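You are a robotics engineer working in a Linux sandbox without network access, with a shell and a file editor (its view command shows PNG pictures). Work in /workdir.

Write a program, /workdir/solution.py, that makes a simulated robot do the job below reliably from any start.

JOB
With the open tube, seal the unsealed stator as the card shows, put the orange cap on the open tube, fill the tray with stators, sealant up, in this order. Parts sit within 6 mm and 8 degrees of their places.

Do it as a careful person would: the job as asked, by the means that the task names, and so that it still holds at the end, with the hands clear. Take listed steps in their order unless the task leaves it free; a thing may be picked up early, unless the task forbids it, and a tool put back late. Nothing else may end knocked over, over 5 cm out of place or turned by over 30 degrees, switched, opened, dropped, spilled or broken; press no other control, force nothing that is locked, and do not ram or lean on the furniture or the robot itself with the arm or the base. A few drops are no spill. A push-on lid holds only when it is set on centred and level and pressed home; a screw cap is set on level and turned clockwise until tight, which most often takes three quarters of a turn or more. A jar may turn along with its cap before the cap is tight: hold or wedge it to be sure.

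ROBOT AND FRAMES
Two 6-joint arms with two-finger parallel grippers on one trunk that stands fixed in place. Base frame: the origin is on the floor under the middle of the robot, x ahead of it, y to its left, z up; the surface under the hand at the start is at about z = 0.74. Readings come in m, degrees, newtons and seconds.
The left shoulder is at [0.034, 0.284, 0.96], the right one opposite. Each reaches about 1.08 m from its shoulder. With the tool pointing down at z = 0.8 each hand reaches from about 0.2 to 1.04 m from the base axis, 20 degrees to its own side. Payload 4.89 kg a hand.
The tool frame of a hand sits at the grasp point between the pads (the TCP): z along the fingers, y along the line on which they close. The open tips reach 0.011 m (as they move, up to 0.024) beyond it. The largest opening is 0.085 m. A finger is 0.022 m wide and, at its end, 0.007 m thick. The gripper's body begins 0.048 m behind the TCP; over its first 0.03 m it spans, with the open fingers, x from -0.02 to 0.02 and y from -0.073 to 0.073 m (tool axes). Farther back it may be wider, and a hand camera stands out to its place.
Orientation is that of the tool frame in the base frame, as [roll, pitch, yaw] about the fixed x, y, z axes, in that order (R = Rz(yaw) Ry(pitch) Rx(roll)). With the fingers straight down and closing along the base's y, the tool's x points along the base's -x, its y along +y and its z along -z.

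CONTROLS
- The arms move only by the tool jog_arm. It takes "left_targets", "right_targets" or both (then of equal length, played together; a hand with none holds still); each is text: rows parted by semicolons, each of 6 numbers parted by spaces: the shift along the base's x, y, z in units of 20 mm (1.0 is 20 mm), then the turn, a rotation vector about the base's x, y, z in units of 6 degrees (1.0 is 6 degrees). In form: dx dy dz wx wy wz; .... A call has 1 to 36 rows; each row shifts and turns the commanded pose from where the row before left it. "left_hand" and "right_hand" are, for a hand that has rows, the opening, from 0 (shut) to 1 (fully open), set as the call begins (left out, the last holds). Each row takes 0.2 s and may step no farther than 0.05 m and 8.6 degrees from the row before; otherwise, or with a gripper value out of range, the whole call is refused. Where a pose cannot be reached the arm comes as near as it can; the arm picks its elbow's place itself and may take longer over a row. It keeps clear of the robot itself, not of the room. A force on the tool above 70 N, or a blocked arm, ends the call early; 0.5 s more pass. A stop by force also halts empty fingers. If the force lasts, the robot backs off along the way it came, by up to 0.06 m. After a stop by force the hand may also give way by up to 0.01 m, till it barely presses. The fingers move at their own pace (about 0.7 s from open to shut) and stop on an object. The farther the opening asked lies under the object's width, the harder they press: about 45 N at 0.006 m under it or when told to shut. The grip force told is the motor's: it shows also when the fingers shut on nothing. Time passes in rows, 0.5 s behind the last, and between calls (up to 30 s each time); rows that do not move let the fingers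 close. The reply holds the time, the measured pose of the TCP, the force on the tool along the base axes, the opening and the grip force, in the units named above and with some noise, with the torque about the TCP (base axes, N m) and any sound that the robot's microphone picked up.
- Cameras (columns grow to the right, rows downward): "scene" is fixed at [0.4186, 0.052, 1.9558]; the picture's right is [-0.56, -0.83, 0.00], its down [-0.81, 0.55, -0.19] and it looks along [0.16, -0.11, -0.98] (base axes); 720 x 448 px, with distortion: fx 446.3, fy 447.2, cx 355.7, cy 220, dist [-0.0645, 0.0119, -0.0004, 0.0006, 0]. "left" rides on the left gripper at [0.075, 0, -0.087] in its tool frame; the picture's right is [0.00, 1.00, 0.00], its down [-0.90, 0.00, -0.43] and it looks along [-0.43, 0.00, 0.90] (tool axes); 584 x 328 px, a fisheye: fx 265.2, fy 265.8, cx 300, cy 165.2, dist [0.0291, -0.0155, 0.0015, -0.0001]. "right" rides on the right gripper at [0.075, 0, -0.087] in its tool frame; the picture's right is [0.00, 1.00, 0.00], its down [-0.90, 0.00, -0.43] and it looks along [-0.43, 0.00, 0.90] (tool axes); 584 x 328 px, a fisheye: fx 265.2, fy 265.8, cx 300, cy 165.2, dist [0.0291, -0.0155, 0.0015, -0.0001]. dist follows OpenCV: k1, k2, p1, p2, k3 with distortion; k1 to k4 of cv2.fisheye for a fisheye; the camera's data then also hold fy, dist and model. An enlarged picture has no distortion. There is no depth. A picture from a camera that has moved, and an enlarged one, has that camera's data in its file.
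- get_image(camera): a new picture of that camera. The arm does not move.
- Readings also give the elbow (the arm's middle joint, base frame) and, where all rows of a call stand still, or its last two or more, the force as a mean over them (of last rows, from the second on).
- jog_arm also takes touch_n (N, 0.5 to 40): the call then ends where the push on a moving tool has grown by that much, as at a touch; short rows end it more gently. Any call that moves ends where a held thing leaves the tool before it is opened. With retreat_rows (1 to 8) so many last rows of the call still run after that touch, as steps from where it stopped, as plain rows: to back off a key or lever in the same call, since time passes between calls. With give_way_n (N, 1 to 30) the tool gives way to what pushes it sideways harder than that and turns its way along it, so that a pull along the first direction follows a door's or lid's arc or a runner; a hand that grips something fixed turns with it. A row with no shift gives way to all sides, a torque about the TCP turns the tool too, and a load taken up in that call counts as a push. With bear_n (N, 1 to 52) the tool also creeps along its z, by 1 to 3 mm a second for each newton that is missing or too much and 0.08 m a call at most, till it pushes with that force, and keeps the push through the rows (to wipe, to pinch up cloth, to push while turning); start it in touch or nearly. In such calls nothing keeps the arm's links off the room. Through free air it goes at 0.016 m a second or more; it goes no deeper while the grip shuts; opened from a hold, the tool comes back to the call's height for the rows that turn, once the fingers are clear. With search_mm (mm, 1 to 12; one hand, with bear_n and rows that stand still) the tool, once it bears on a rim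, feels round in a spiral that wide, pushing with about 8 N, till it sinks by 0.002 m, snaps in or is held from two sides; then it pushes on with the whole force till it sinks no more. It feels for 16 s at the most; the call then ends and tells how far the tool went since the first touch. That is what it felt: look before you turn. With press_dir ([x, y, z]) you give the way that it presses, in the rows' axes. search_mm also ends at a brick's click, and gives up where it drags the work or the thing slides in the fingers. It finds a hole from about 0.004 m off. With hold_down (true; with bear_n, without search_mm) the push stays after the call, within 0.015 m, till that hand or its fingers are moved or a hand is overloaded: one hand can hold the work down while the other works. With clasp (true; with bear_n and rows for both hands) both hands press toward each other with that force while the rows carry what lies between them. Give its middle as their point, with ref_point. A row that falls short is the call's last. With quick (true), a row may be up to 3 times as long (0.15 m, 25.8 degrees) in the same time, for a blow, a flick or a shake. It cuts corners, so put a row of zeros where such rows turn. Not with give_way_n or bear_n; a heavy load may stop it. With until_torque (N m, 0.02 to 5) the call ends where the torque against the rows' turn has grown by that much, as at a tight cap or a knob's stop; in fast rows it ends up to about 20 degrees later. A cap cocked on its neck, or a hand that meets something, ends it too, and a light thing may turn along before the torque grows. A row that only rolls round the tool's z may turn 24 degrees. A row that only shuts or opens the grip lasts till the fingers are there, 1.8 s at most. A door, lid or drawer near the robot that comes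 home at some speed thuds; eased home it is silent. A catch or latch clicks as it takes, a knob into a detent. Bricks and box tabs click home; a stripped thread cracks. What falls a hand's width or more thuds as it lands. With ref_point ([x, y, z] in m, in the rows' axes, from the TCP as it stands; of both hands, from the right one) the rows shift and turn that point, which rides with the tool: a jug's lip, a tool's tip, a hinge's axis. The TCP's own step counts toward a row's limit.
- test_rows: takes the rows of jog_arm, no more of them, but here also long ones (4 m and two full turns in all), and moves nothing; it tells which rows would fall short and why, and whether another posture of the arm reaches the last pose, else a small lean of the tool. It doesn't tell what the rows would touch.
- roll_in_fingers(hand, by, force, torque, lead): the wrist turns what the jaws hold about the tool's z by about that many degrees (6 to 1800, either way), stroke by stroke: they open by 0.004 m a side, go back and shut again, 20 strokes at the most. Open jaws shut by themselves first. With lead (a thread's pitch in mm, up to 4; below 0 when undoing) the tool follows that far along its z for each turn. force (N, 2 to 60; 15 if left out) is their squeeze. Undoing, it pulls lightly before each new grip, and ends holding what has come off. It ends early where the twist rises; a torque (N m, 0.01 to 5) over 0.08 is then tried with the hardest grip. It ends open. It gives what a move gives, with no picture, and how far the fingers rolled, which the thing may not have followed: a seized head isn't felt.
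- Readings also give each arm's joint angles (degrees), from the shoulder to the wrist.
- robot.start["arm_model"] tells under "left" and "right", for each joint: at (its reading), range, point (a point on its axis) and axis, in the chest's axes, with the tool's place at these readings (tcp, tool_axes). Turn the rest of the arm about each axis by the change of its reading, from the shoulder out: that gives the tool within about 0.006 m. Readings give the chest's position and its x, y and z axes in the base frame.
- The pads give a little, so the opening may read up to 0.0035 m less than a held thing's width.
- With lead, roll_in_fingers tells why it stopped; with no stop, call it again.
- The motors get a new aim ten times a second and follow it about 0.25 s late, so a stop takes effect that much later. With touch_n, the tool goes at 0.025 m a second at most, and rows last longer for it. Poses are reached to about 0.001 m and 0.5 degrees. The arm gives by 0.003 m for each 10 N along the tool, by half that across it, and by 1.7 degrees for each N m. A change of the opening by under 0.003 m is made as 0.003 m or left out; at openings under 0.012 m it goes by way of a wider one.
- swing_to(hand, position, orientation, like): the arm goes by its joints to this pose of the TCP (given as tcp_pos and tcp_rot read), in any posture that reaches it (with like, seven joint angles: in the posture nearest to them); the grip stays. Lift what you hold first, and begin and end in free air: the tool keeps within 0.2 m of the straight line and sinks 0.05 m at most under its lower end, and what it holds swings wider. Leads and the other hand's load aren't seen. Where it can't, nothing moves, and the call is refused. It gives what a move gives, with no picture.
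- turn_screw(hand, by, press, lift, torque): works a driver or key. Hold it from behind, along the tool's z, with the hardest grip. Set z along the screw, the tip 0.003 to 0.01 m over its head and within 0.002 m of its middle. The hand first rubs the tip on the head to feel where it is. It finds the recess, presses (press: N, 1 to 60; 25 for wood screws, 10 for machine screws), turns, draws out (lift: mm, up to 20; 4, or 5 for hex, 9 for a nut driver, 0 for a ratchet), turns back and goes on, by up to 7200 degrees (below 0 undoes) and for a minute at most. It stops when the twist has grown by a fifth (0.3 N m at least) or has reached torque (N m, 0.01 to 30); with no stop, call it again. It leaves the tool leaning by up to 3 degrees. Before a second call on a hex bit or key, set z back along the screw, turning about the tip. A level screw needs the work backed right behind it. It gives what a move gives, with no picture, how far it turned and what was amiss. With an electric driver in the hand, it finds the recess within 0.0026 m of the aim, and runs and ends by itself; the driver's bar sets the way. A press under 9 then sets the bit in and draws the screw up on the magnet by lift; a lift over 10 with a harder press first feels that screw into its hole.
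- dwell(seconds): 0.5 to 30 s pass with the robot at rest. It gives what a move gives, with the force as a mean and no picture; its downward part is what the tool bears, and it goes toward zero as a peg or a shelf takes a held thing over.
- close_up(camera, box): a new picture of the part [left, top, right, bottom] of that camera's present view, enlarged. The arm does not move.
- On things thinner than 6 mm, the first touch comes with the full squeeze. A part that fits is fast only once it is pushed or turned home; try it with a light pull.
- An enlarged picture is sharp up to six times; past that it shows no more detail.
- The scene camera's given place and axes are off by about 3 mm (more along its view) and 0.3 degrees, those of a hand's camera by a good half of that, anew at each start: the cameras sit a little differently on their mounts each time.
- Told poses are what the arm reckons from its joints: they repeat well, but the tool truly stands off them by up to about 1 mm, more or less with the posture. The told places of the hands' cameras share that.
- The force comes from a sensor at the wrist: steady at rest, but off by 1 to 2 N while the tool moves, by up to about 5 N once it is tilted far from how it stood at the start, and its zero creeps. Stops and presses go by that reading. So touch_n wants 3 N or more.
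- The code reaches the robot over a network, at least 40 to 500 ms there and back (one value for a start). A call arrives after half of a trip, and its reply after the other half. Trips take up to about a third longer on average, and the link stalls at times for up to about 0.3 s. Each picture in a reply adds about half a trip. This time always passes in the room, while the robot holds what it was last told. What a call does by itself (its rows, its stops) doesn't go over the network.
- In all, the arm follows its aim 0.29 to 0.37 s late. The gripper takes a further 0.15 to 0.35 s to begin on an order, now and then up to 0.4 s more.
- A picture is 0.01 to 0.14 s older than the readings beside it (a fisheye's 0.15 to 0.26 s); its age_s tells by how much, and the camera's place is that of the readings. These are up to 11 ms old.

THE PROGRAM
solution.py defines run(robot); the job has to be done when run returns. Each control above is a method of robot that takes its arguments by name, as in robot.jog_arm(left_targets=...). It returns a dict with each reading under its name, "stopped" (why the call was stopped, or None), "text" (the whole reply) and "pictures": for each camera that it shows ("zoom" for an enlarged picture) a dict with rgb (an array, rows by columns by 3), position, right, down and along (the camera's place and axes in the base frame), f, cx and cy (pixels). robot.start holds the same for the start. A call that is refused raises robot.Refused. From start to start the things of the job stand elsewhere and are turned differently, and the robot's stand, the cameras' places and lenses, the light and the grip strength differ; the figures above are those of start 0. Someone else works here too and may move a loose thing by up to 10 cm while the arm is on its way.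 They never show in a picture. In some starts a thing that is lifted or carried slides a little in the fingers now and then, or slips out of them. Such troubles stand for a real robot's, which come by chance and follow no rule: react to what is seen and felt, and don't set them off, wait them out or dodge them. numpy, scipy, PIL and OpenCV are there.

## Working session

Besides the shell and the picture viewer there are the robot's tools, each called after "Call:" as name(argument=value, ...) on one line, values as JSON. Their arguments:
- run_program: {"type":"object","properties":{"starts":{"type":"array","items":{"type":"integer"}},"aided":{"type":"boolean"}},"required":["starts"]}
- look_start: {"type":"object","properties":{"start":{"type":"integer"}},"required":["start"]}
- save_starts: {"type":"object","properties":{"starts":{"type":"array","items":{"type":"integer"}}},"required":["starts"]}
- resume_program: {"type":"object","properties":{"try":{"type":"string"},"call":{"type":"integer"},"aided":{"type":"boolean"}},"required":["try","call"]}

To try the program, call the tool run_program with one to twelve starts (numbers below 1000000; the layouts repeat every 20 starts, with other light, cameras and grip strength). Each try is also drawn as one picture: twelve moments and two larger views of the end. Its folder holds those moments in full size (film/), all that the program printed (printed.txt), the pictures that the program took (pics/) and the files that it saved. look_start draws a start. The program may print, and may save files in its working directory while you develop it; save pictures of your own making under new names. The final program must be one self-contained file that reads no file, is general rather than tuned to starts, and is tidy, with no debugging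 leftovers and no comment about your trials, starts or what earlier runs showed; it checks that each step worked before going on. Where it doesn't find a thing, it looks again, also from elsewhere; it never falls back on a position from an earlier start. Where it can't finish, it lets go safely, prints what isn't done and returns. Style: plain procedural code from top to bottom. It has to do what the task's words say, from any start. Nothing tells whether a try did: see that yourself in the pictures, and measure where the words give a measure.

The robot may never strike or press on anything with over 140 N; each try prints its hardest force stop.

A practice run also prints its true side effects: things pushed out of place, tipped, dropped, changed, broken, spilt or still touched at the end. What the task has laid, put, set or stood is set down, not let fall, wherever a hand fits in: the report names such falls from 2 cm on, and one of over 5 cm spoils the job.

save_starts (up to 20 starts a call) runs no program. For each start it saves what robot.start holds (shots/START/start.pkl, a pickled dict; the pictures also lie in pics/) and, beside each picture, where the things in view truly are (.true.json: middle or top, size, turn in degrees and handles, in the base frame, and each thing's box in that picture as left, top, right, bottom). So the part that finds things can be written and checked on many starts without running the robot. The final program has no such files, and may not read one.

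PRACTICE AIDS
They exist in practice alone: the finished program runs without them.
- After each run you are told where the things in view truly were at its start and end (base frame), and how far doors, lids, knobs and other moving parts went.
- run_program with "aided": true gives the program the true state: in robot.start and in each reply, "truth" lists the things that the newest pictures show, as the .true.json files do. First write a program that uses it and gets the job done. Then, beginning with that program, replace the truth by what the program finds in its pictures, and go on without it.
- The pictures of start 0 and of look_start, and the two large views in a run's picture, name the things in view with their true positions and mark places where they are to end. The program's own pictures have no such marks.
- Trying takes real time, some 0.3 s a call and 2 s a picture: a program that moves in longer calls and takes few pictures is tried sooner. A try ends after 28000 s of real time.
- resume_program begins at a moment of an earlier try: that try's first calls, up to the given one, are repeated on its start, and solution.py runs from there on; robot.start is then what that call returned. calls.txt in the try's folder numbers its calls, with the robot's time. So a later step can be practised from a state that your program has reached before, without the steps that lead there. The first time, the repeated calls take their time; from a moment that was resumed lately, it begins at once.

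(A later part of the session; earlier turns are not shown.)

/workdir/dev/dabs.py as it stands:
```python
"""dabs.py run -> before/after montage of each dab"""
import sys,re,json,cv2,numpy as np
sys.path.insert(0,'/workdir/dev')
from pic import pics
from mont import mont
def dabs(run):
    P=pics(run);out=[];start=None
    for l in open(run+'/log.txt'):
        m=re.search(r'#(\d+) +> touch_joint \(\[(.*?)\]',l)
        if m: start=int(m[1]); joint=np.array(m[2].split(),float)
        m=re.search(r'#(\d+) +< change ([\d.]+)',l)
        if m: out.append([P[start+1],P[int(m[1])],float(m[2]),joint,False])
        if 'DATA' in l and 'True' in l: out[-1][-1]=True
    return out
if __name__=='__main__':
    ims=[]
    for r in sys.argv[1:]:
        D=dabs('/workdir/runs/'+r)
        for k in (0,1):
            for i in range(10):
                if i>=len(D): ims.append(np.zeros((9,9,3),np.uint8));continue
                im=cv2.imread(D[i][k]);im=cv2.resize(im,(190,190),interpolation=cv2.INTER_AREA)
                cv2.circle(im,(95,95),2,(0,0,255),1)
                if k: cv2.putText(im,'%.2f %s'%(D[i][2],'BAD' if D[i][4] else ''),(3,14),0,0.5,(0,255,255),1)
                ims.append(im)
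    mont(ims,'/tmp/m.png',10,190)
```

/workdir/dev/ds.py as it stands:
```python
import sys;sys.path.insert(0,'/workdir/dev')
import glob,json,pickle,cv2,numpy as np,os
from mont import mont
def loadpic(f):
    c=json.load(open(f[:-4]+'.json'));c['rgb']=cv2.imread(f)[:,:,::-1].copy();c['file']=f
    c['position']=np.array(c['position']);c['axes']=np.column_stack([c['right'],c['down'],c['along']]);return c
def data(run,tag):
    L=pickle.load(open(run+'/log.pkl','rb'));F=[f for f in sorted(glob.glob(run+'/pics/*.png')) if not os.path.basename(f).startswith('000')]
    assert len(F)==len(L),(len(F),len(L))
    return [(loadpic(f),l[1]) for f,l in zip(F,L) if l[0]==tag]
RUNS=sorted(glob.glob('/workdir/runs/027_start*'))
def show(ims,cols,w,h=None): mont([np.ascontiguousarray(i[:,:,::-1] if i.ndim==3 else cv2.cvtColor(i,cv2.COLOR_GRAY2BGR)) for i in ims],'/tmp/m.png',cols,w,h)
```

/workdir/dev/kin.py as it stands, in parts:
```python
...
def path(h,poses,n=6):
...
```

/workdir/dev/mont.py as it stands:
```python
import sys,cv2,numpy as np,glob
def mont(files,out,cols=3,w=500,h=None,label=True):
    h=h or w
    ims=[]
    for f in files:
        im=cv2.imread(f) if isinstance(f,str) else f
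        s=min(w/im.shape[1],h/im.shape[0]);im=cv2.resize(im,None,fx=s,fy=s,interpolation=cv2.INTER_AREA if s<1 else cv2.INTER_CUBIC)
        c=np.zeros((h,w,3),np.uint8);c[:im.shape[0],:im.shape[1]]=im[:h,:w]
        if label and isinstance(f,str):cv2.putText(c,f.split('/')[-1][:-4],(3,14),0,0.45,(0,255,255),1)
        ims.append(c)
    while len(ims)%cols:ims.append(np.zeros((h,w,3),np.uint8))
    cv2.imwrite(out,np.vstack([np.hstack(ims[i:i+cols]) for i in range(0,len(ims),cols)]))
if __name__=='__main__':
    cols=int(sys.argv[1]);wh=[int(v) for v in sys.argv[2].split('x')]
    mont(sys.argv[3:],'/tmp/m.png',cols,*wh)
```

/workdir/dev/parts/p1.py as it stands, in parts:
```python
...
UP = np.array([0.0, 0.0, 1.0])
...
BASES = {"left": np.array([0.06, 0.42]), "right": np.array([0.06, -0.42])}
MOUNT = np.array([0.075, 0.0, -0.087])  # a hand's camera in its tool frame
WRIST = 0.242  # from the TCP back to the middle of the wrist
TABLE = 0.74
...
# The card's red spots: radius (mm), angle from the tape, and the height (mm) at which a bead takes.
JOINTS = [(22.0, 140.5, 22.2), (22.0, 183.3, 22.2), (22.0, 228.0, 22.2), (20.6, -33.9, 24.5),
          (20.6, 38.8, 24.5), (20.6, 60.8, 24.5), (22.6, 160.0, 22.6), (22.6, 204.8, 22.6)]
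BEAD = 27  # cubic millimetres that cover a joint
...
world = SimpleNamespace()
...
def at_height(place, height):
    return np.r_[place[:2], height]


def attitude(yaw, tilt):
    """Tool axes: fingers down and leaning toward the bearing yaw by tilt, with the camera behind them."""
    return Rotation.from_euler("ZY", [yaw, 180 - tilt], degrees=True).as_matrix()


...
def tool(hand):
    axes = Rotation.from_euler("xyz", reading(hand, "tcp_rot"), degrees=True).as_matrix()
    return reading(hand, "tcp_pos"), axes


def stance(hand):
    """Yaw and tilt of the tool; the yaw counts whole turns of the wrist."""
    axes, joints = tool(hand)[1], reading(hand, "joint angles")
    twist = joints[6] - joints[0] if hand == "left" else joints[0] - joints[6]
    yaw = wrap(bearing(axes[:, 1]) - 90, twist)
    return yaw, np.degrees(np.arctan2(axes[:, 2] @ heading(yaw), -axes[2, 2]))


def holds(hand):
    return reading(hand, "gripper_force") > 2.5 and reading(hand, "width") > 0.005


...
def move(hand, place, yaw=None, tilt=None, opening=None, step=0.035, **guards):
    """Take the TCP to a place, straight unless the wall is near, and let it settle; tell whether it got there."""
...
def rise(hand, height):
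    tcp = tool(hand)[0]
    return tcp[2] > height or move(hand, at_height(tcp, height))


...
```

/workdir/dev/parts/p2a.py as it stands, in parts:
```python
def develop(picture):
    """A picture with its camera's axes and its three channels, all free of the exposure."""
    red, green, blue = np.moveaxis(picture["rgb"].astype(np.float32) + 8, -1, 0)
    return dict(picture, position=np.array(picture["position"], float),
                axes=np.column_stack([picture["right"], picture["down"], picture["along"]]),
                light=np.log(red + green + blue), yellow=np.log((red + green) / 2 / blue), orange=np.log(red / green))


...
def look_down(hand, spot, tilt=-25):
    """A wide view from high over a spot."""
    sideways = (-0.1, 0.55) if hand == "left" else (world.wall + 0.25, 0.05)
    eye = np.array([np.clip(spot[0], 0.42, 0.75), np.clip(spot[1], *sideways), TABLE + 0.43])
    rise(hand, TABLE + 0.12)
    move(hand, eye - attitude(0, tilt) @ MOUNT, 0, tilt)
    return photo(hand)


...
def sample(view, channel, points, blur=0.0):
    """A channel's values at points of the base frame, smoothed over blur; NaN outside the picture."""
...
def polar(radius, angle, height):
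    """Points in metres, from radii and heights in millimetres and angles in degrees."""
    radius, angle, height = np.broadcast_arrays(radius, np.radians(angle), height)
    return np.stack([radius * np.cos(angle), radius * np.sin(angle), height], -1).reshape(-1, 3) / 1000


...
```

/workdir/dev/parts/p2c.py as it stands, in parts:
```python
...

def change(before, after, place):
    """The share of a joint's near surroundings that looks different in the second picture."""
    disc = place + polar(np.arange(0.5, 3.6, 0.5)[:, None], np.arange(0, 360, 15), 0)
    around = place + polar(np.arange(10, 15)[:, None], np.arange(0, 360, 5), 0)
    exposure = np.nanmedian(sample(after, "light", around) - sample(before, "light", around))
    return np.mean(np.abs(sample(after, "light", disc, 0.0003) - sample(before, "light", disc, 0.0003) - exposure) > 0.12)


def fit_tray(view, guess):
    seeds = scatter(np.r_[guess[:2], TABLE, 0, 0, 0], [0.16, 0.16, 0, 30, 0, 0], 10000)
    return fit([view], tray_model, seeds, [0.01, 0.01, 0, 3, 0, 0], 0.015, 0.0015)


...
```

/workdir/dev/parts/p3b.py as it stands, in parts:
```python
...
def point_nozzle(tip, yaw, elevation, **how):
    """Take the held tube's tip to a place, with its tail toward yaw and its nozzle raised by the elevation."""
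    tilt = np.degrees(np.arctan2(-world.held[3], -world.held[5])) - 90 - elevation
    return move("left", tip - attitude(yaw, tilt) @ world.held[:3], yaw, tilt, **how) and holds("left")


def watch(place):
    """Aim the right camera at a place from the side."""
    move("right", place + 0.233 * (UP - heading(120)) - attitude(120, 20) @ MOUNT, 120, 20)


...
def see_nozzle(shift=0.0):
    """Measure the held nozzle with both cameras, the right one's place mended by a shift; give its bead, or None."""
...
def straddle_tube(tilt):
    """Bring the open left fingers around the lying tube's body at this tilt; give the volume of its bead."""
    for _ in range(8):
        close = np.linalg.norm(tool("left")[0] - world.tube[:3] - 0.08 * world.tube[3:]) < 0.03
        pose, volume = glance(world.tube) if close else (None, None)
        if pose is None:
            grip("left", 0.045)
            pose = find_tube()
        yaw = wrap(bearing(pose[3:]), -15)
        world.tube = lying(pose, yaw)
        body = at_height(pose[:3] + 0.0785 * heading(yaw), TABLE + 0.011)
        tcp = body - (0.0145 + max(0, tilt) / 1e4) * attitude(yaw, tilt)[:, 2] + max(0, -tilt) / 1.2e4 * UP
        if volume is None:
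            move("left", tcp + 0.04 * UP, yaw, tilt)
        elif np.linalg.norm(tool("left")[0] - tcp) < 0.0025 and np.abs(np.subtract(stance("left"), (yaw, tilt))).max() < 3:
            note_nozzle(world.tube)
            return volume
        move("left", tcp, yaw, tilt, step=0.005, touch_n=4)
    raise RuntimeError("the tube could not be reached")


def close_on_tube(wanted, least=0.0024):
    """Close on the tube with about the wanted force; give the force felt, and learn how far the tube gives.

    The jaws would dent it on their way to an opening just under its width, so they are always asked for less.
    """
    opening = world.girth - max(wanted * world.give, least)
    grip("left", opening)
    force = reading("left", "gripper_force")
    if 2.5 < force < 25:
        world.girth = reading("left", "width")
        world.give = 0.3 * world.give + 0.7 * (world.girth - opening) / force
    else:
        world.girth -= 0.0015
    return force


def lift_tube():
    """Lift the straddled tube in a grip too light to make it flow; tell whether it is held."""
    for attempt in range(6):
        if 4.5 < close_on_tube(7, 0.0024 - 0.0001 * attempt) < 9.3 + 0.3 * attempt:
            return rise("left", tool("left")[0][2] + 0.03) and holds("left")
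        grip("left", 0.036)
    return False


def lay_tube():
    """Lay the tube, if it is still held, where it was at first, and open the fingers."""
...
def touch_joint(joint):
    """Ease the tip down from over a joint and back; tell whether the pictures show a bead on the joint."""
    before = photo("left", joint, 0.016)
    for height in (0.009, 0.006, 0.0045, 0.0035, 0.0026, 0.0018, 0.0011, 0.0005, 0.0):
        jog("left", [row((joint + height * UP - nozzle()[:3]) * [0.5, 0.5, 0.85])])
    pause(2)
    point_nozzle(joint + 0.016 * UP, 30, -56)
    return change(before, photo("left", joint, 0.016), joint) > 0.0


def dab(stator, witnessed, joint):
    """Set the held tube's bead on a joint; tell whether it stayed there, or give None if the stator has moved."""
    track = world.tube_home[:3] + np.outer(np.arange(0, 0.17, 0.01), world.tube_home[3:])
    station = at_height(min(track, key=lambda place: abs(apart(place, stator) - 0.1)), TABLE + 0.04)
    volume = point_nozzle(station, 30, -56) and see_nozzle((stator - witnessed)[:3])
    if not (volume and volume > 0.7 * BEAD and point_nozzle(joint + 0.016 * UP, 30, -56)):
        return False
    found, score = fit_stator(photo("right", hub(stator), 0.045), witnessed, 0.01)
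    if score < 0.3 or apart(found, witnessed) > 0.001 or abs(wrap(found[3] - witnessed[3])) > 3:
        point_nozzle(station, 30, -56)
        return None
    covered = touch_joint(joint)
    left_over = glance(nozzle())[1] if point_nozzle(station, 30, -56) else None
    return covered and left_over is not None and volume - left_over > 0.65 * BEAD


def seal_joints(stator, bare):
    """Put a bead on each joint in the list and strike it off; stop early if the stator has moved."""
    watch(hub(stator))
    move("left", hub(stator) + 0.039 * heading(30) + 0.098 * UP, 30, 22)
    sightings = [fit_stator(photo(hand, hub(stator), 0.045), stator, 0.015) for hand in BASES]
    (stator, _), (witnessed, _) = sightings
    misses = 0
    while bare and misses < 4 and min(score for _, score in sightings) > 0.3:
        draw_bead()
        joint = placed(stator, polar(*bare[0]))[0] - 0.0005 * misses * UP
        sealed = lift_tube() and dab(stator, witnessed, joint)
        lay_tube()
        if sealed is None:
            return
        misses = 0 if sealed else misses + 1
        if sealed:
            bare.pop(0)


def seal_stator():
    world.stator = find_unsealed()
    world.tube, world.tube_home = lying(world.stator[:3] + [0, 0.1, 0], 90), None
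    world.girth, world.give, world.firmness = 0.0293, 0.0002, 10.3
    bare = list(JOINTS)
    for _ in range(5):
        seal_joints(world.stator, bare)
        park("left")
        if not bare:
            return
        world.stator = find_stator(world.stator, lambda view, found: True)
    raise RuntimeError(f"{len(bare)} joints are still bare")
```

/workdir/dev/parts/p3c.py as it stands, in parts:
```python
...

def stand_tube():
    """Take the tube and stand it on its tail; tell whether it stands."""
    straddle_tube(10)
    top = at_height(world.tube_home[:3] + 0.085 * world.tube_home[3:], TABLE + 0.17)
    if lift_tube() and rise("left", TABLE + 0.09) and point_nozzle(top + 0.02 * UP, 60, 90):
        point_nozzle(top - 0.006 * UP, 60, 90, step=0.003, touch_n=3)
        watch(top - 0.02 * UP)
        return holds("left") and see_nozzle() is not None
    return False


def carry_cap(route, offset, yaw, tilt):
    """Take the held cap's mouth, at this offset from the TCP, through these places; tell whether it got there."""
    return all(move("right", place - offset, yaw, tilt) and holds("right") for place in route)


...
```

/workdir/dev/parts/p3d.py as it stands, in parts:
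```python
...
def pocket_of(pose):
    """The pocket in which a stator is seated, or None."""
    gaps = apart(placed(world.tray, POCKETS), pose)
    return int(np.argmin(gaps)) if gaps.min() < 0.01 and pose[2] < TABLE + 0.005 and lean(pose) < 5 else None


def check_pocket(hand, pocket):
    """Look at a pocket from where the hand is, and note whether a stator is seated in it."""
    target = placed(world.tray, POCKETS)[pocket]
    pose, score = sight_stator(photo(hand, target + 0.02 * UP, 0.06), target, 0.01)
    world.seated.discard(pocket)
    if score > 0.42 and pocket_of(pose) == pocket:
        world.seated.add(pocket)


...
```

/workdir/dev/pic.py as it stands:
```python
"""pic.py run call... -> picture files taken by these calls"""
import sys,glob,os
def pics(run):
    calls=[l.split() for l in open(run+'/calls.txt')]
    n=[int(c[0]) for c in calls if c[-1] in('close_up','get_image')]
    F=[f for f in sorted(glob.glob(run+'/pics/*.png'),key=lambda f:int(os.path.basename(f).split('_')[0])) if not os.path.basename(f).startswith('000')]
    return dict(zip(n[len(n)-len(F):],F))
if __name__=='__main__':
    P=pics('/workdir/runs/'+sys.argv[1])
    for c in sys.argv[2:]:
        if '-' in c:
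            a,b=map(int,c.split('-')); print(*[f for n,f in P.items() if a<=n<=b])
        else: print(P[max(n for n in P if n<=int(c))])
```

View /tmp/m.png

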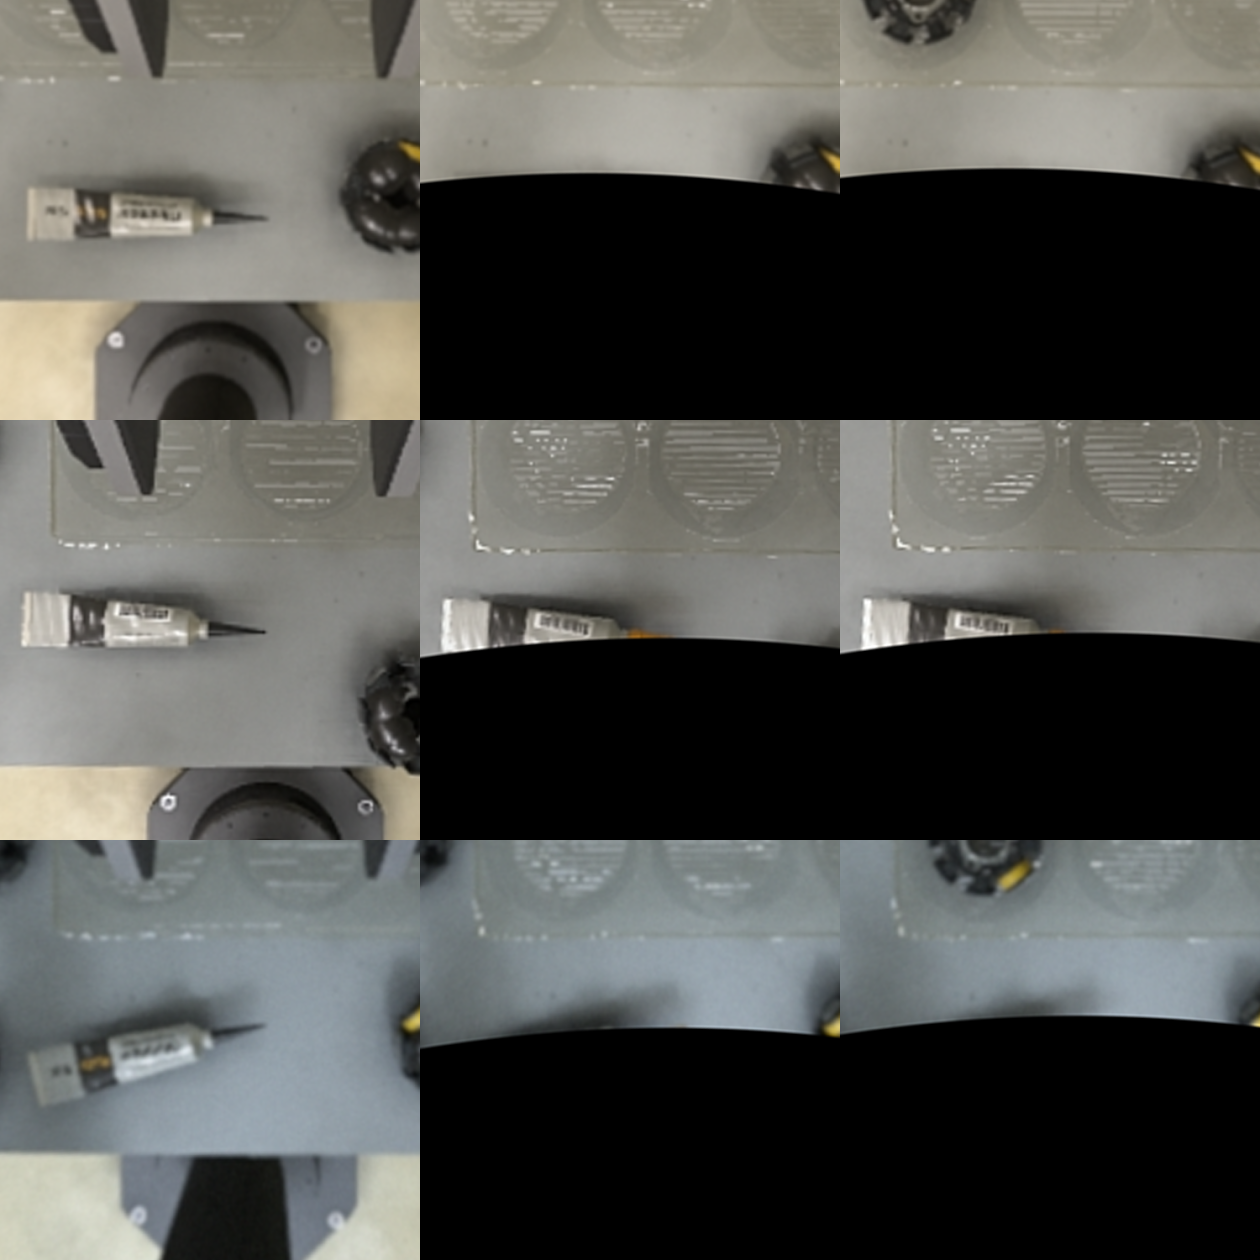

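```bash
cd /workdir && sed -n '/> dab/,/< dab/p' runs/041_start0/log.txt | head -28 | cut -c1-150
```

```text
  93.3 #48   > dab ([  0.4416  -0.1885   0.74   -22.4939   0.       0.    ],[  0.4413  -0.1889   0.74   -21.6955   0.       0.    ],[ 0.4313 -0.1691  
  97.1 #49    move l [ 0.4579 -0.0714  0.8604] [30. 22.] err [-0.1 -1.   0.2] F[ 1.2 -0.9  0.3] w0.0293 g6.0
  97.1 #49    > see_nozzle ([0.0004 0.0004 0.    ])
  97.1 #51     fit nozzle_model ([ 0.4267 -0.0888  0.7808  0.4954  0.2602  0.8288],0.6433)
  97.1 #51     < bead_volume 33.52
  97.1 #51    < see_nozzle 33.52
  99.7 #52    move l [ 0.4625 -0.1528  0.858 ] [30. 22.] err [-0.3  0.1 -0.6] F[ 1.1 -0.2  0.4] w0.0293 g6.0
  99.7 #53    fit stator_model ([  0.4411  -0.1889   0.74   -21.6009   0.       0.    ],0.5692)
 101.7 #55      tip [0.33 0.57 1.22]
 102.7 #56      tip [-0.07  0.07  0.62]
 103.8 #57      tip [-0.07  0.27 -0.08]
 104.8 #58      tip [-0.19  0.32  0.92]
 105.9 #59      tip [ 0.03  0.07 -0.48]
 106.9 #60      tip [0.01 0.12 0.32]
 108.0 #61      tip [ 0.13 -0.03  0.22]
 109.0 #62      tip [-0.39 -0.58 -0.18]
 110.1 #63      tip [-0.27 -0.43  0.52]
 114.2 #65    move l [ 0.4625 -0.1528  0.858 ] [30. 22.] err [ 0.6 -0.1 -0.4] F[ 1.4 -0.8  0.6] w0.0293 g5.9
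 114.2 #66    < change 0.6845
 114.2 #66    DATA 1 False [0.43131, -0.16909, 0.7622] [-0.00084, 0.0014, 0.00248] 0.68
 116.3 #67    move l [ 0.458  -0.0722  0.8598] [30. 22.] err [-0.2  0.4 -0. ] F[ 1. -1.  1.] w0.0293 g6.1
 116.3 #68    fit nozzle_model ([ 0.4282 -0.0877  0.7798  0.4639  0.255   0.8484],0.6787)
 116.3 #68    < bead_volume 3.263
 116.3 #68   < dab True
 131.9 #77   > dab ([  0.4416  -0.1885   0.74   -22.4939   0.       0.    ],[  0.4413  -0.1889   0.74   -21.6955   0.       0.    ],[ 0.4209 -0.1813  
 135.8 #78    move l [ 0.4581 -0.0715  0.8608] [30. 22.] err [-0.1  0.6 -0.1] F[ 1.  -0.8  0.5] w0.0288 g7.3
 135.8 #78    > see_nozzle ([0.0004 0.0004 0.    ])
 135.8 #80     fit nozzle_model ([ 0.427  -0.087   0.7808  0.505   0.2575  0.8238],0.6137)
```

```bash
cd /workdir && python3 - <<'E'
s=open('dev/dabs.py').read()
a=s.index("        m=re.search(r'#(\\d+) +> touch");b=s.index("        m=re.search(r'#(\\d+) +< change")
s=s[:a]+s[b:]
s=s.replace("[P[start+1],P[int(m[1])],float(m[2]),joint,False]","[P[max(n for n in P if n<int(m[1]))],P[int(m[1])],float(m[2]),None,False]")
open('dev/dabs.py','w').write(s)
E
python3 dev/dabs.py 041_start0 041_start4 041_start7
```

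```text
(no output)
```

View /tmp/m.png

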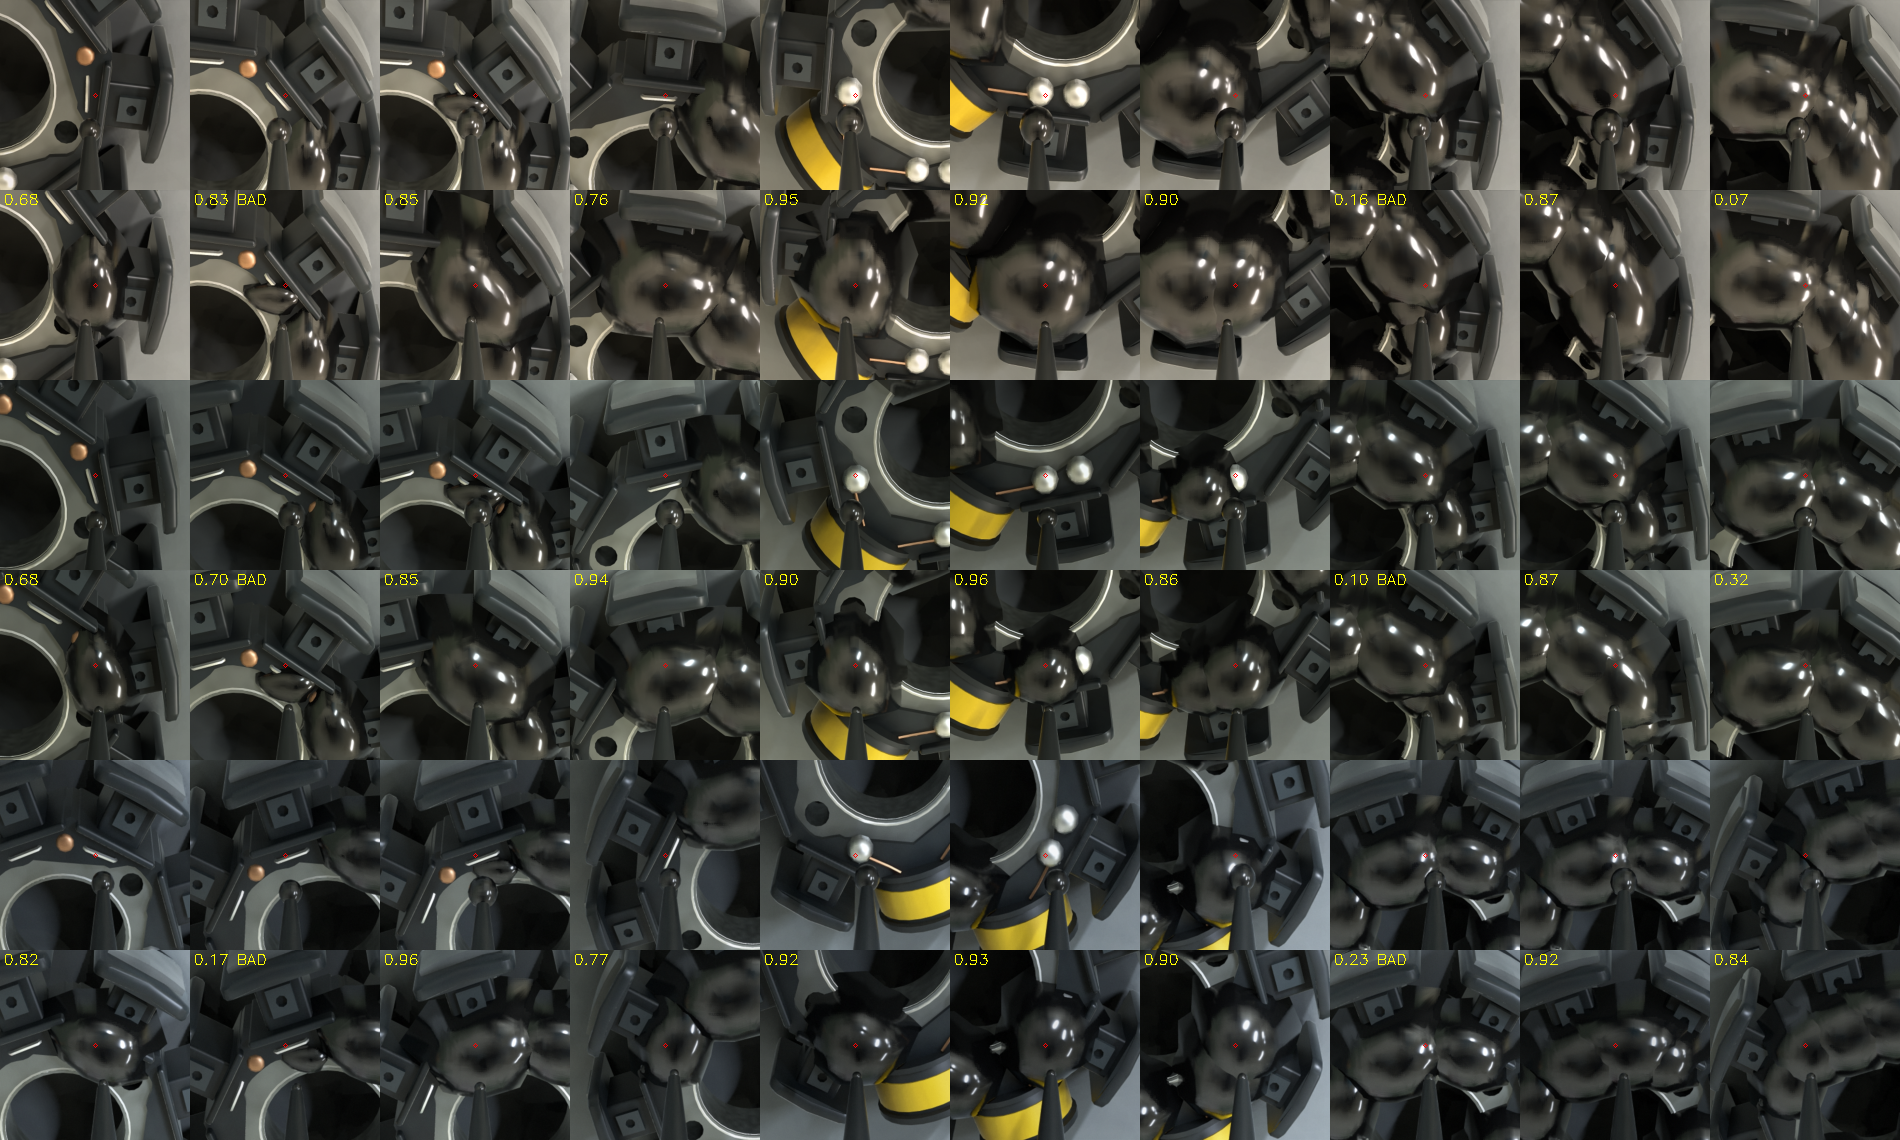

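```bash
cd /workdir && cat dev/vt.py; cat > /tmp/f.py <<'E'
import sys,re,json,ast
sys.path.insert(0,'/workdir/dev')
import numpy as np,cv2
from pic import pics
for p in 'p1 p2a p2b p2c'.split(): exec(open(f'/workdir/dev/parts/{p}.py').read())
def load(f,mount):
    j=json.load(open(f[:-4]+'.json')); j['rgb']=cv2.imread(f)[...,::-1]
    v=develop(j); v['position']+=attitude(30,22)@np.array(mount); return v
D=[]
for k in (0,1,4,5,6,7):
    run=f'/workdir/runs/041_start{k}';P=pics(run)
    for l in open(run+'/log.txt'):
        m=re.search(r'#(\d+) +DATA (\d+) (\w+) (\[.*?\]) (\[.*?\])',l)
        if m:
            c=int(m[1]);mount=ast.literal_eval(m[5])
            D.append((k,int(m[2]),m[3]=='True',np.array(ast.literal_eval(m[4])),load(P[max(n for n in P if n<c)],mount),load(P[c],mount)))
def feat(b,a,place,radii,thr,blur):
    disc = place + polar(np.array(radii)[:, None], np.arange(0, 360, 10), 0)
    around = place + polar(np.arange(10, 15)[:, None], np.arange(0, 360, 5), 0)
    ex = np.nanmedian(sample(a, "light", around) - sample(b, "light", around))
    return (np.abs(sample(a, "light", disc, blur) - sample(b, "light", disc, blur) - ex) > thr).reshape(len(radii),-1)
if __name__=='__main__':
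  for name,f in [('r1-3.5',lambda b,a,p:feat(b,a,p,np.arange(.5,3.6,.5),.12,.0003).mean()),
    ('r3-5',lambda b,a,p:feat(b,a,p,[3,3.5,4,4.5,5],.12,.0003).mean()),
    ('r4-6',lambda b,a,p:feat(b,a,p,[4,4.5,5,5.5,6],.15,.0006).mean()),
    ('sect',lambda b,a,p:min(np.roll(feat(b,a,p,[2.5,3,3.5,4,4.5],.12,.0005),s,1)[:,:12].mean() for s in range(0,36,3))),
    ]:
    print(name)
    for k in (0,1,4,5,6,7):
        print(' ',k,' '.join(('[%.2f]' if bad else ' %.2f ')%f(b,a,p) for kk,n,bad,p,b,a in D if kk==k))
E
python3 /tmp/f.py
```

```text
import sys;sys.path.insert(0,'/workdir/dev')
from ds import *
import glob as _g,time
for f in ['p1']+sorted(os.path.basename(x)[:-3] for x in _g.glob('/workdir/dev/parts/p2*.py')): exec(open(f'/workdir/dev/parts/{f}.py').read())
def V(run,tag): return [(develop(v),t) for v,t in data(run,tag)]
def near(truth,name,P): return min([t for t in truth if name in t['name'] and ('tray' in name or 'tray' not in t['name'])],key=lambda t:np.linalg.norm(np.array(t['centre'])-P),default=None)
def aim(v,z):
    H,W=v['rgb'].shape[:2];d=v['axes']@[(W/2-v['cx'])/v['f'],(H/2-v['cy'])/v['f'],1];return v['position']+d*(z-v['position'][2])/d[2]
np.set_printoptions(precision=2,suppress=True,linewidth=200)
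r1-3.5
  0  0.68  [0.82]  0.86   0.76   0.96   0.90   0.90  [0.15]  0.86   0.08 
  1  0.92  [0.42]  0.83   0.94   0.94   0.96   0.89  [0.00]  0.87   0.58 
  4  0.67  [0.70]  0.86   0.94   0.90   0.96   0.86  [0.09]  0.86   0.31 
  5  0.82  [0.79]  0.71   0.81   0.94   0.93   0.74  [0.51]  0.90   0.92 
  6  0.79  [0.75]  0.69   0.80   0.94   0.95   0.74  [0.68]  0.87   0.18 
  7  0.84  [0.18]  0.93   0.79   0.93   0.92   0.90  [0.23]  0.91   0.82 
r3-5
  0  0.71  [0.63]  0.86   0.94   0.88   0.91   0.76  [0.12]  0.73   0.17 
  1  0.88  [0.40]  0.87   0.93   0.85   0.91   0.88  [0.08]  0.87   0.65 
  4  0.75  [0.49]  0.79   0.91   0.78   0.89   0.88  [0.11]  0.63   0.28 
  5  0.82  [0.70]  0.74   0.82   0.86   0.86   0.67  [0.50]  0.78   0.81 
  6  0.82  [0.59]  0.72   0.81   0.75   0.80   0.72  [0.58]  0.69   0.41 
  7  0.82  [0.36]  0.86   0.84   0.87   0.87   0.89  [0.19]  0.80   0.72 
r4-6
  0  0.81  [0.39]  0.73   0.86   0.78   0.89   0.69  [0.14]  0.68   0.19 
  1  0.80  [0.36]  0.77   0.82   0.74   0.90   0.83  [0.10]  0.72   0.49 
  4  0.78  [0.46]  0.76   0.80   0.75   0.81   0.89  [0.11]  0.49   0.20 
  5  0.89  [0.54]  0.64   0.88   0.78   0.71   0.61  [0.49]  0.66   0.67 
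  6  0.88  [0.30]  0.70   0.79   0.67   0.77   0.68  [0.51]  0.52   0.41 
  7  0.71  [0.34]  0.76   0.78   0.84   0.86   0.80  [0.15]  0.64   0.61 
sect
  0  0.43  [0.25]  0.73   0.82   0.85   0.78   0.58  [0.02]  0.62   0.00 
  1  0.77  [0.00]  0.78   0.87   0.78   0.77   0.75  [0.00]  0.90   0.25 
  4  0.47  [0.03]  0.65   0.93   0.65   0.65   0.75  [0.00]  0.25   0.00 
  5  0.68  [0.52]  0.47   0.58   0.70   0.73   0.42  [0.18]  0.67   0.73 
  6  0.63  [0.37]  0.50   0.67   0.70   0.75   0.65  [0.23]  0.55   0.15 
  7  0.67  [0.00]  0.78   0.63   0.78   0.68   0.73  [0.02]  0.67   0.57 
```

```bash
cd /workdir && for k in 0 1 4 5 6 7; do echo "== $k"; sed -n '/> fill_tray/,$p' runs/041_start$k/log.txt | grep -E "NOTE|FAIL|take_stator False|inspect \(None" | cut -c1-170 | head -12; tail -2 runs/041_start$k/log.txt | head -1| cut -c1-80; done; grep -n -E "fill_with|pocket_of" runs/041_start0/log.txt | awk '{$1="";print}' | tr '\n' ';' | sed 's/< pocket_of//g' | cut -c1-2500
```

```text
== 0
 916.8 #581    move l [0.7812 0.2174 1.0595] [ -0. -25.] err [-13.3  -0.1  -1. ] F[-1.5  1.5 -1.3] w0.0827 g0.2 FAIL
 950.1 #600    move l [0.7812 0.2176 1.0595] [ -0. -25.] err [-14.1   0.1  -0.5] F[-1.8  2.1 -0.8] w0.0827 g0.1 FAIL
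1196.9 #725   < inspect (None,view)
1209.5 #730    move l [0.7812 0.2177 1.0595] [ -0. -25.] err [-12.9   0.2  -1.3] F[-2.   1.6 -1.2] w0.0827 g0.1 FAIL
1294.6 #769   < inspect (None,view)
1307.2 #774    move l [0.7812 0.2176 1.0595] [  0. -25.] err [-13.9   0.2  -0.6] F[-2.1  2.2 -0.1] w0.0827 g0.1 FAIL
1365.5 #803 move l [0.42 0.5  1.08] [-0. -0.] err [-0.4  0.  -0.8] F[-0.1  0.1  
== 1
 679.3 #427     move l [ 0.7363 -0.0272  1.0693] [ -0. -12.] err [-7.1 11.  -0.6] F[-1.6  0.8 -0.7] w0.0851 g0.0 FAIL
 707.4 #442     move l [ 0.7355 -0.0318  1.0693] [-0. -9.] err [ 16.    8.8 -26.5] F[-0.9  0.7 -0.8] w0.0833 g0.1 FAIL
 736.3 #457     move l [ 0.736  -0.032   1.0693] [-10. -10.] err [  2.6   8.2 -22.9] F[-1.4  0.7 -0.5] w0.0828 g0.0 FAIL
 765.1 #472     move l [ 0.7348 -0.032   1.0693] [  0. -11.] err [-5.2  3.  -9.8] F[-1.2  1.3 -0.7] w0.0835 g0.1 FAIL
 795.0 #487     move l [ 0.7356 -0.0322  1.0693] [  0. -11.] err [ -6.4  -2.1 -11.8] F[-1.   0.7 -0.4] w0.0833 g0.1 FAIL
 825.1 #502     move l [ 0.7351 -0.0321  1.0693] [ -0. -10.] err [  1.7  -4.2 -22.2] F[-1.3  1.3 -0.4] w0.0833 g0.1 FAIL
 857.0 #519     move l [ 0.735  -0.0321  1.0693] [ -0. -11.] err [ -8.5 -11.8 -16.7] F[-1.   0.9 -1.2] w0.0833 g0.1 FAIL
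 863.4 #523    move l [0.7812 0.2174 1.0595] [ -0. -25.] err [-14.    0.3  -0.5] F[-0.8  1.5 -1.2] w0.0833 g0.0 FAIL
1072.6 #628   move l [ 0.7358 -0.0297  1.0693] [ -0. -11.] err [-7.5  9.9 -0.4] F[-1.3  0.2 -1.1] w0.0833 g0.0 FAIL
1098.1 #645 < fill_tray None
== 4
 989.2 #538    NOTE ['stopped in row 6 (right hand): the held thing left the tool; the commanded pose is now the measured one']
 989.2 #538    move r [ 0.7814 -0.1354  0.817 ] [0. 0.] err [-201.6 -130.    -0.5] F[-1.6  0.4  0.4] w0.0728 g0.1 FAIL
1174.2 #628 < fill_tray None
== 5
 698.9 #468   < take_stator False
1042.1 #656 < fill_tray None
== 6
 655.9 #463    NOTE ['stopped in row 13 (left hand): the held thing left the tool; the commanded pose is now the measured one']
 655.9 #463    move l [0.6587 0.023  0.817 ] [-0. -0.] err [1.4 0.5 0. ] F[-0.2  0.1  0.2] w0.0691 g0.1 FAIL
 706.1 #494   < inspect (None,view)
 923.6 #616 < fill_tray None
== 7
1140.2 #607 < fill_tray None
 760.2 #499 > fill_with (left); 768.8 #503  None; 788.2 #514  11; 796.1 #518  None; 817.2 #529  7; 826.6 #533  None; 846.6 #544  3; 857.5 #550  None; 877.9 #561  2; 886.1 #565  None; 907.4 #576  6; 919.9 #584  None; 940.2 #595  1; 959.6 #604 < fill_with None; 959.6 #604 > fill_with (right); 967.0 #608  None; 987.1 #619  8; 994.9 #623  None; #634  4; #638  None; #649  9; #653  None; #664  0; #670  None; #681  5; #687  None; #698  10; #699 < fill_with None; #702  2; #703  3; #704  6; #705  7; #706  10; #707  11; #711  0; #712  1; #713  4; #715  8; #716  9; #717 > fill_with (left); #734 < fill_with None; #734 > fill_with (right); #742  5; #742  5; #743 < fill_with None; #746  2; #747  3; #748  6; #749  7; #750  10; #751  11; #755  0; #756  1; #757  4; #759  8; #760  9; #761 > fill_with (left); #778 < fill_with None; #778 > fill_with (right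); #782  5; #782  5; #783 < fill_with None; #786  2; #787  3; #788  6; #789  7; #790  10; #791  11; #795  0; #796  1; #797  4; #799  8; #800  9;
```

```bash
cd /workdir && grep -E "#71[2-4] " runs/041_start0/log.txt | cut -c1-150; python3 dev/mont.py 4 400x400 $(python3 dev/pic.py 041_start0 713 714 681 742)
```

```text
1167.0 #712  fit stator_model ([ 0.5878 -0.1875  0.74   88.2682  0.      0.    ],0.5741)
1167.0 #712  fit stator_model ([ 0.5887 -0.1882  0.7418 88.2091 -1.3041 -1.7914],0.5766)
1167.0 #712  < pocket_of 1
1167.0 #713  fit stator_model ([ 0.7083 -0.2994  0.74   22.7891  0.      0.    ],0.5671)
1167.0 #713  fit stator_model ([ 0.7082 -0.299   0.7415 22.8354  0.5525 -0.2178],0.569)
1167.0 #713  < pocket_of 4
1167.0 #714  fit stator_model ([  0.7095  -0.1853   0.74   -23.1434   0.       0.    ],0.3806)
1167.0 #714  fit stator_model ([  0.7083  -0.1861   0.7417 -23.1314  -1.3831   2.1538],0.3957)
1167.0 #714  fit stator_model ([  0.7022  -0.1921   0.7636 -22.1563  -9.2818  11.3902],0.343)
1167.0 #714  fit stator_model ([  0.7069  -0.1864   0.7444 -22.4781  -1.1771   4.9162],0.4009)
1167.0 #714  fit stator_model ([  0.6983  -0.1879   0.7661 -20.0995   4.8719  20.4607],0.3393)
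```

View /tmp/m.png

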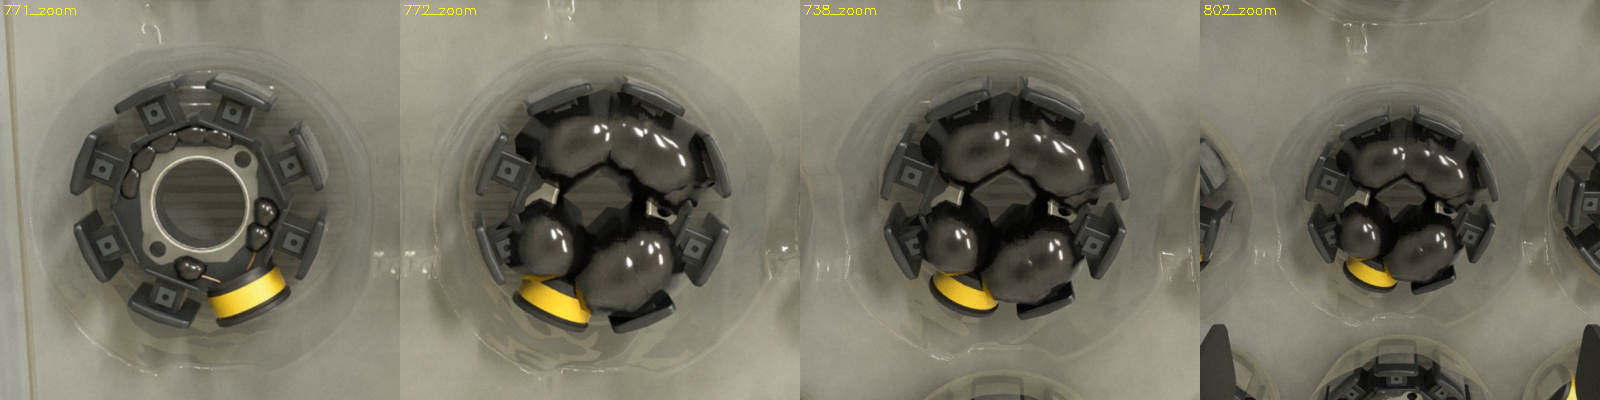

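```bash
cd /workdir && cp -r dev/parts dev/parts_041 && cat > /tmp/e1.py <<'E'
exec(open('/tmp/ed.py').read())
P='/workdir/dev/parts/'
def S(f,a,b):
    s=open(P+f).read(); assert s.count(a)==1,(f,a,s.count(a)); open(P+f,'w').write(s.replace(a,b))
S('p1.py','''JOINTS = [(22.0, 140.5, 22.2), (22.0, 183.3, 22.2), (22.0, 228.0, 22.2), (20.6, -33.9, 24.5),
          (20.6, 38.8, 24.5), (20.6, 60.8, 24.5), (22.6, 160.0, 22.6), (22.6, 204.8, 22.6)]''',
'''JOINTS = [(22.6, 160.0, 22.6), (22.6, 204.8, 22.6), (20.6, -33.9, 24.5), (20.6, 38.8, 24.5),
          (20.6, 60.8, 24.5), (22.0, 140.5, 22.2), (22.0, 228.0, 22.2), (22.0, 183.3, 22.2)]''')
S('p2a.py','''    """A wide view from high over a spot."""''','''    """A wide view from high over a spot, or from as near to that as the arm reaches."""''')
S('p2a.py','''    rise(hand, TABLE + 0.12)
    move(hand, eye - attitude(0, tilt) @ MOUNT, 0, tilt)
''','''    tcp = eye - attitude(0, tilt) @ MOUNT
    stretch = (tcp - WRIST * attitude(0, tilt)[:, 2])[:2] - BASES[hand]
    tcp[:2] -= stretch * max(0, 1 - 0.8 / np.linalg.norm(stretch))
    rise(hand, TABLE + 0.12)
    move(hand, tcp, 0, tilt)
''')
S('p2c.py',open(P+'p2c.py').read()[open(P+'p2c.py').read().index('def change('):open(P+'p2c.py').read().index('def fit_tray')],
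'''def change(before, after, joint):
    """The share of a ring around a joint that looks different in the second picture."""
    near, far = (joint + polar(np.linspace(*radii, 5)[:, None], np.arange(0, 360, 10), 0) for radii in ((4, 6), (10, 14)))
    exposure = np.nanmedian(sample(after, "light", far) - sample(before, "light", far))
    return np.mean(np.abs(sample(after, "light", near, 0.0006) - sample(before, "light", near, 0.0006) - exposure) > 0.15)


''')
S('p3b.py','''    opening = world.girth - max(wanted * world.give, least)''','''    opening = world.girth - max(0.001 + wanted * world.give, least)''')
S('p3b.py','''0.7 * (world.girth - opening) / force''','''0.7 * (world.girth - opening - 0.001) / force''')
S('p3b.py','''    for attempt in range(6):
        if 4.5 < close_on_tube(7, 0.0024 - 0.0001 * attempt) < 9.3 + 0.3 * attempt:''','''    for attempt in range(10):
        if 4.5 < close_on_tube(6.8, 0.0024 - 0.0001 * min(attempt, 3)) < 9.3 + 0.15 * attempt:''')
S('p3b.py','0.0293, 0.0002, 10.3','0.0293, 0.00017, 10.3')
S('p3b.py','joint), joint) > 0.0' if False else '''joint, 0.016), joint) > 0.0''','''joint, 0.016), joint) > 0.55''')
S('p3b.py','''    """Set the held tube's bead on a joint; tell whether it stayed there, or give None if the stator has moved."""''',
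'''    """Set the held tube's bead on a joint; give how far that counts as sealing it, or None if the stator has moved.

    A bead that has left the nozzle but does not show, as among its neighbours, counts by half.
    """''')
S('p3b.py','''point_nozzle(joint + 0.016 * UP, 30, -56)):
        return False''','''point_nozzle(joint + 0.016 * UP, 30, -56)):
        return 0''')
S('p3b.py','''    covered = touch_joint(joint)
''','''    shows = touch_joint(joint)
''')
S('p3b.py','''    return covered and left_over is not None and volume - left_over > 0.65 * BEAD''',
'''    gone = left_over is not None and volume - left_over > 0.65 * BEAD
    return gone * (1 if shows else 0.5)''')
S('p3b.py','''    misses = 0
    while''','''    misses = sealed = 0
    while''')
S('p3b.py','''        sealed = lift_tube() and dab(stator, witnessed, joint)
        lay_tube()
        if sealed is None:
            return
        misses = 0 if sealed else misses + 1
        if sealed:
            bare.pop(0)
''','''        gain = lift_tube() and dab(stator, witnessed, joint)
        lay_tube()
        if gain is None:
            return
        misses, sealed = misses + 1, sealed + gain
        if sealed >= 1:
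            bare.pop(0)
            misses = sealed = 0
''')
s=open(P+'p3c.py').read()
S('p3c.py',s[s.index('def stand_tube'):s.index('def carry_cap')],'''def stand_tube():
    """Hold the tube upright, its tail all but on the bench so that the grip stays light; tell whether it is so."""
    straddle_tube(10)
    top = at_height(world.tube_home[:3] + 0.085 * world.tube_home[3:], TABLE + 0.175)
    if not (lift_tube() and rise("left", TABLE + 0.09) and point_nozzle(top + 0.015 * UP, 60, 90)):
        return False
    watch(top - 0.01 * UP)
    if see_nozzle() is None:
        return False
    point_nozzle(top, 60, 90, step=0.003, touch_n=3)
    return holds("left") and see_nozzle() is not None


''')
S('p3d.py','if score > 0.42 and pocket_of(pose) == pocket','if score > 0.35 and pocket_of(pose) == pocket')
E
python3 /tmp/e1.py && dev/build.sh dev/trace.py && awk 'length>120{print FILENAME": "FNR": "length}' dev/parts/*.py; grep -n "0.016, 0.016\|DATA" dev/trace.py
```

```text
1142 solution.py
dev/parts/p2c.py: 48: 122
dev/parts/p2c.py: 50: 122
dev/parts/p3b.py: 78: 123
```

```bash
cd /workdir && cat > /tmp/ed2.py <<'E'
P='/workdir/dev/parts/'
def S(f,a,b):
    s=open(P+f).read(); assert s.count(a)==1,(f,a,s.count(a)); open(P+f,'w').write(s.replace(a,b))
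def B(f,a,z,b):
    s=open(P+f).read(); i=s.index(a); j=s.index(z,i) if z else len(s); open(P+f,'w').write(s[:i]+b+s[j:])
E
cat > /tmp/e1.py <<'E'
exec(open('/tmp/ed2.py').read())
B('p2c.py','def change(','def fit_tray','''def change(before, after, joint):
    """The share of a ring around a joint that looks different in the second picture."""
    rings = joint + polar(np.r_[4:6.1:0.5, 10:15][:, None], np.arange(0, 360, 10), 0)
    near, far = np.split(sample(after, "light", rings, 0.0006) - sample(before, "light", rings, 0.0006), 2)
    return np.mean(np.abs(near - np.nanmedian(far)) > 0.15)


''')
S('p3b.py','''        elif np.linalg.norm(tool("left")[0] - tcp) < 0.0025 and np.abs(np.subtract(stance("left"), (yaw, tilt))).max() < 3:''',
'''        elif np.linalg.norm(tool("left")[0] - tcp) < 0.0025 and np.allclose(stance("left"), (yaw, tilt), atol=3):''')
E
python3 /tmp/e1.py && dev/build.sh dev/trace.py && awk 'length>120{print FILENAME": "FNR": "length}' dev/parts/*.py
```

```text
1142 solution.py
```

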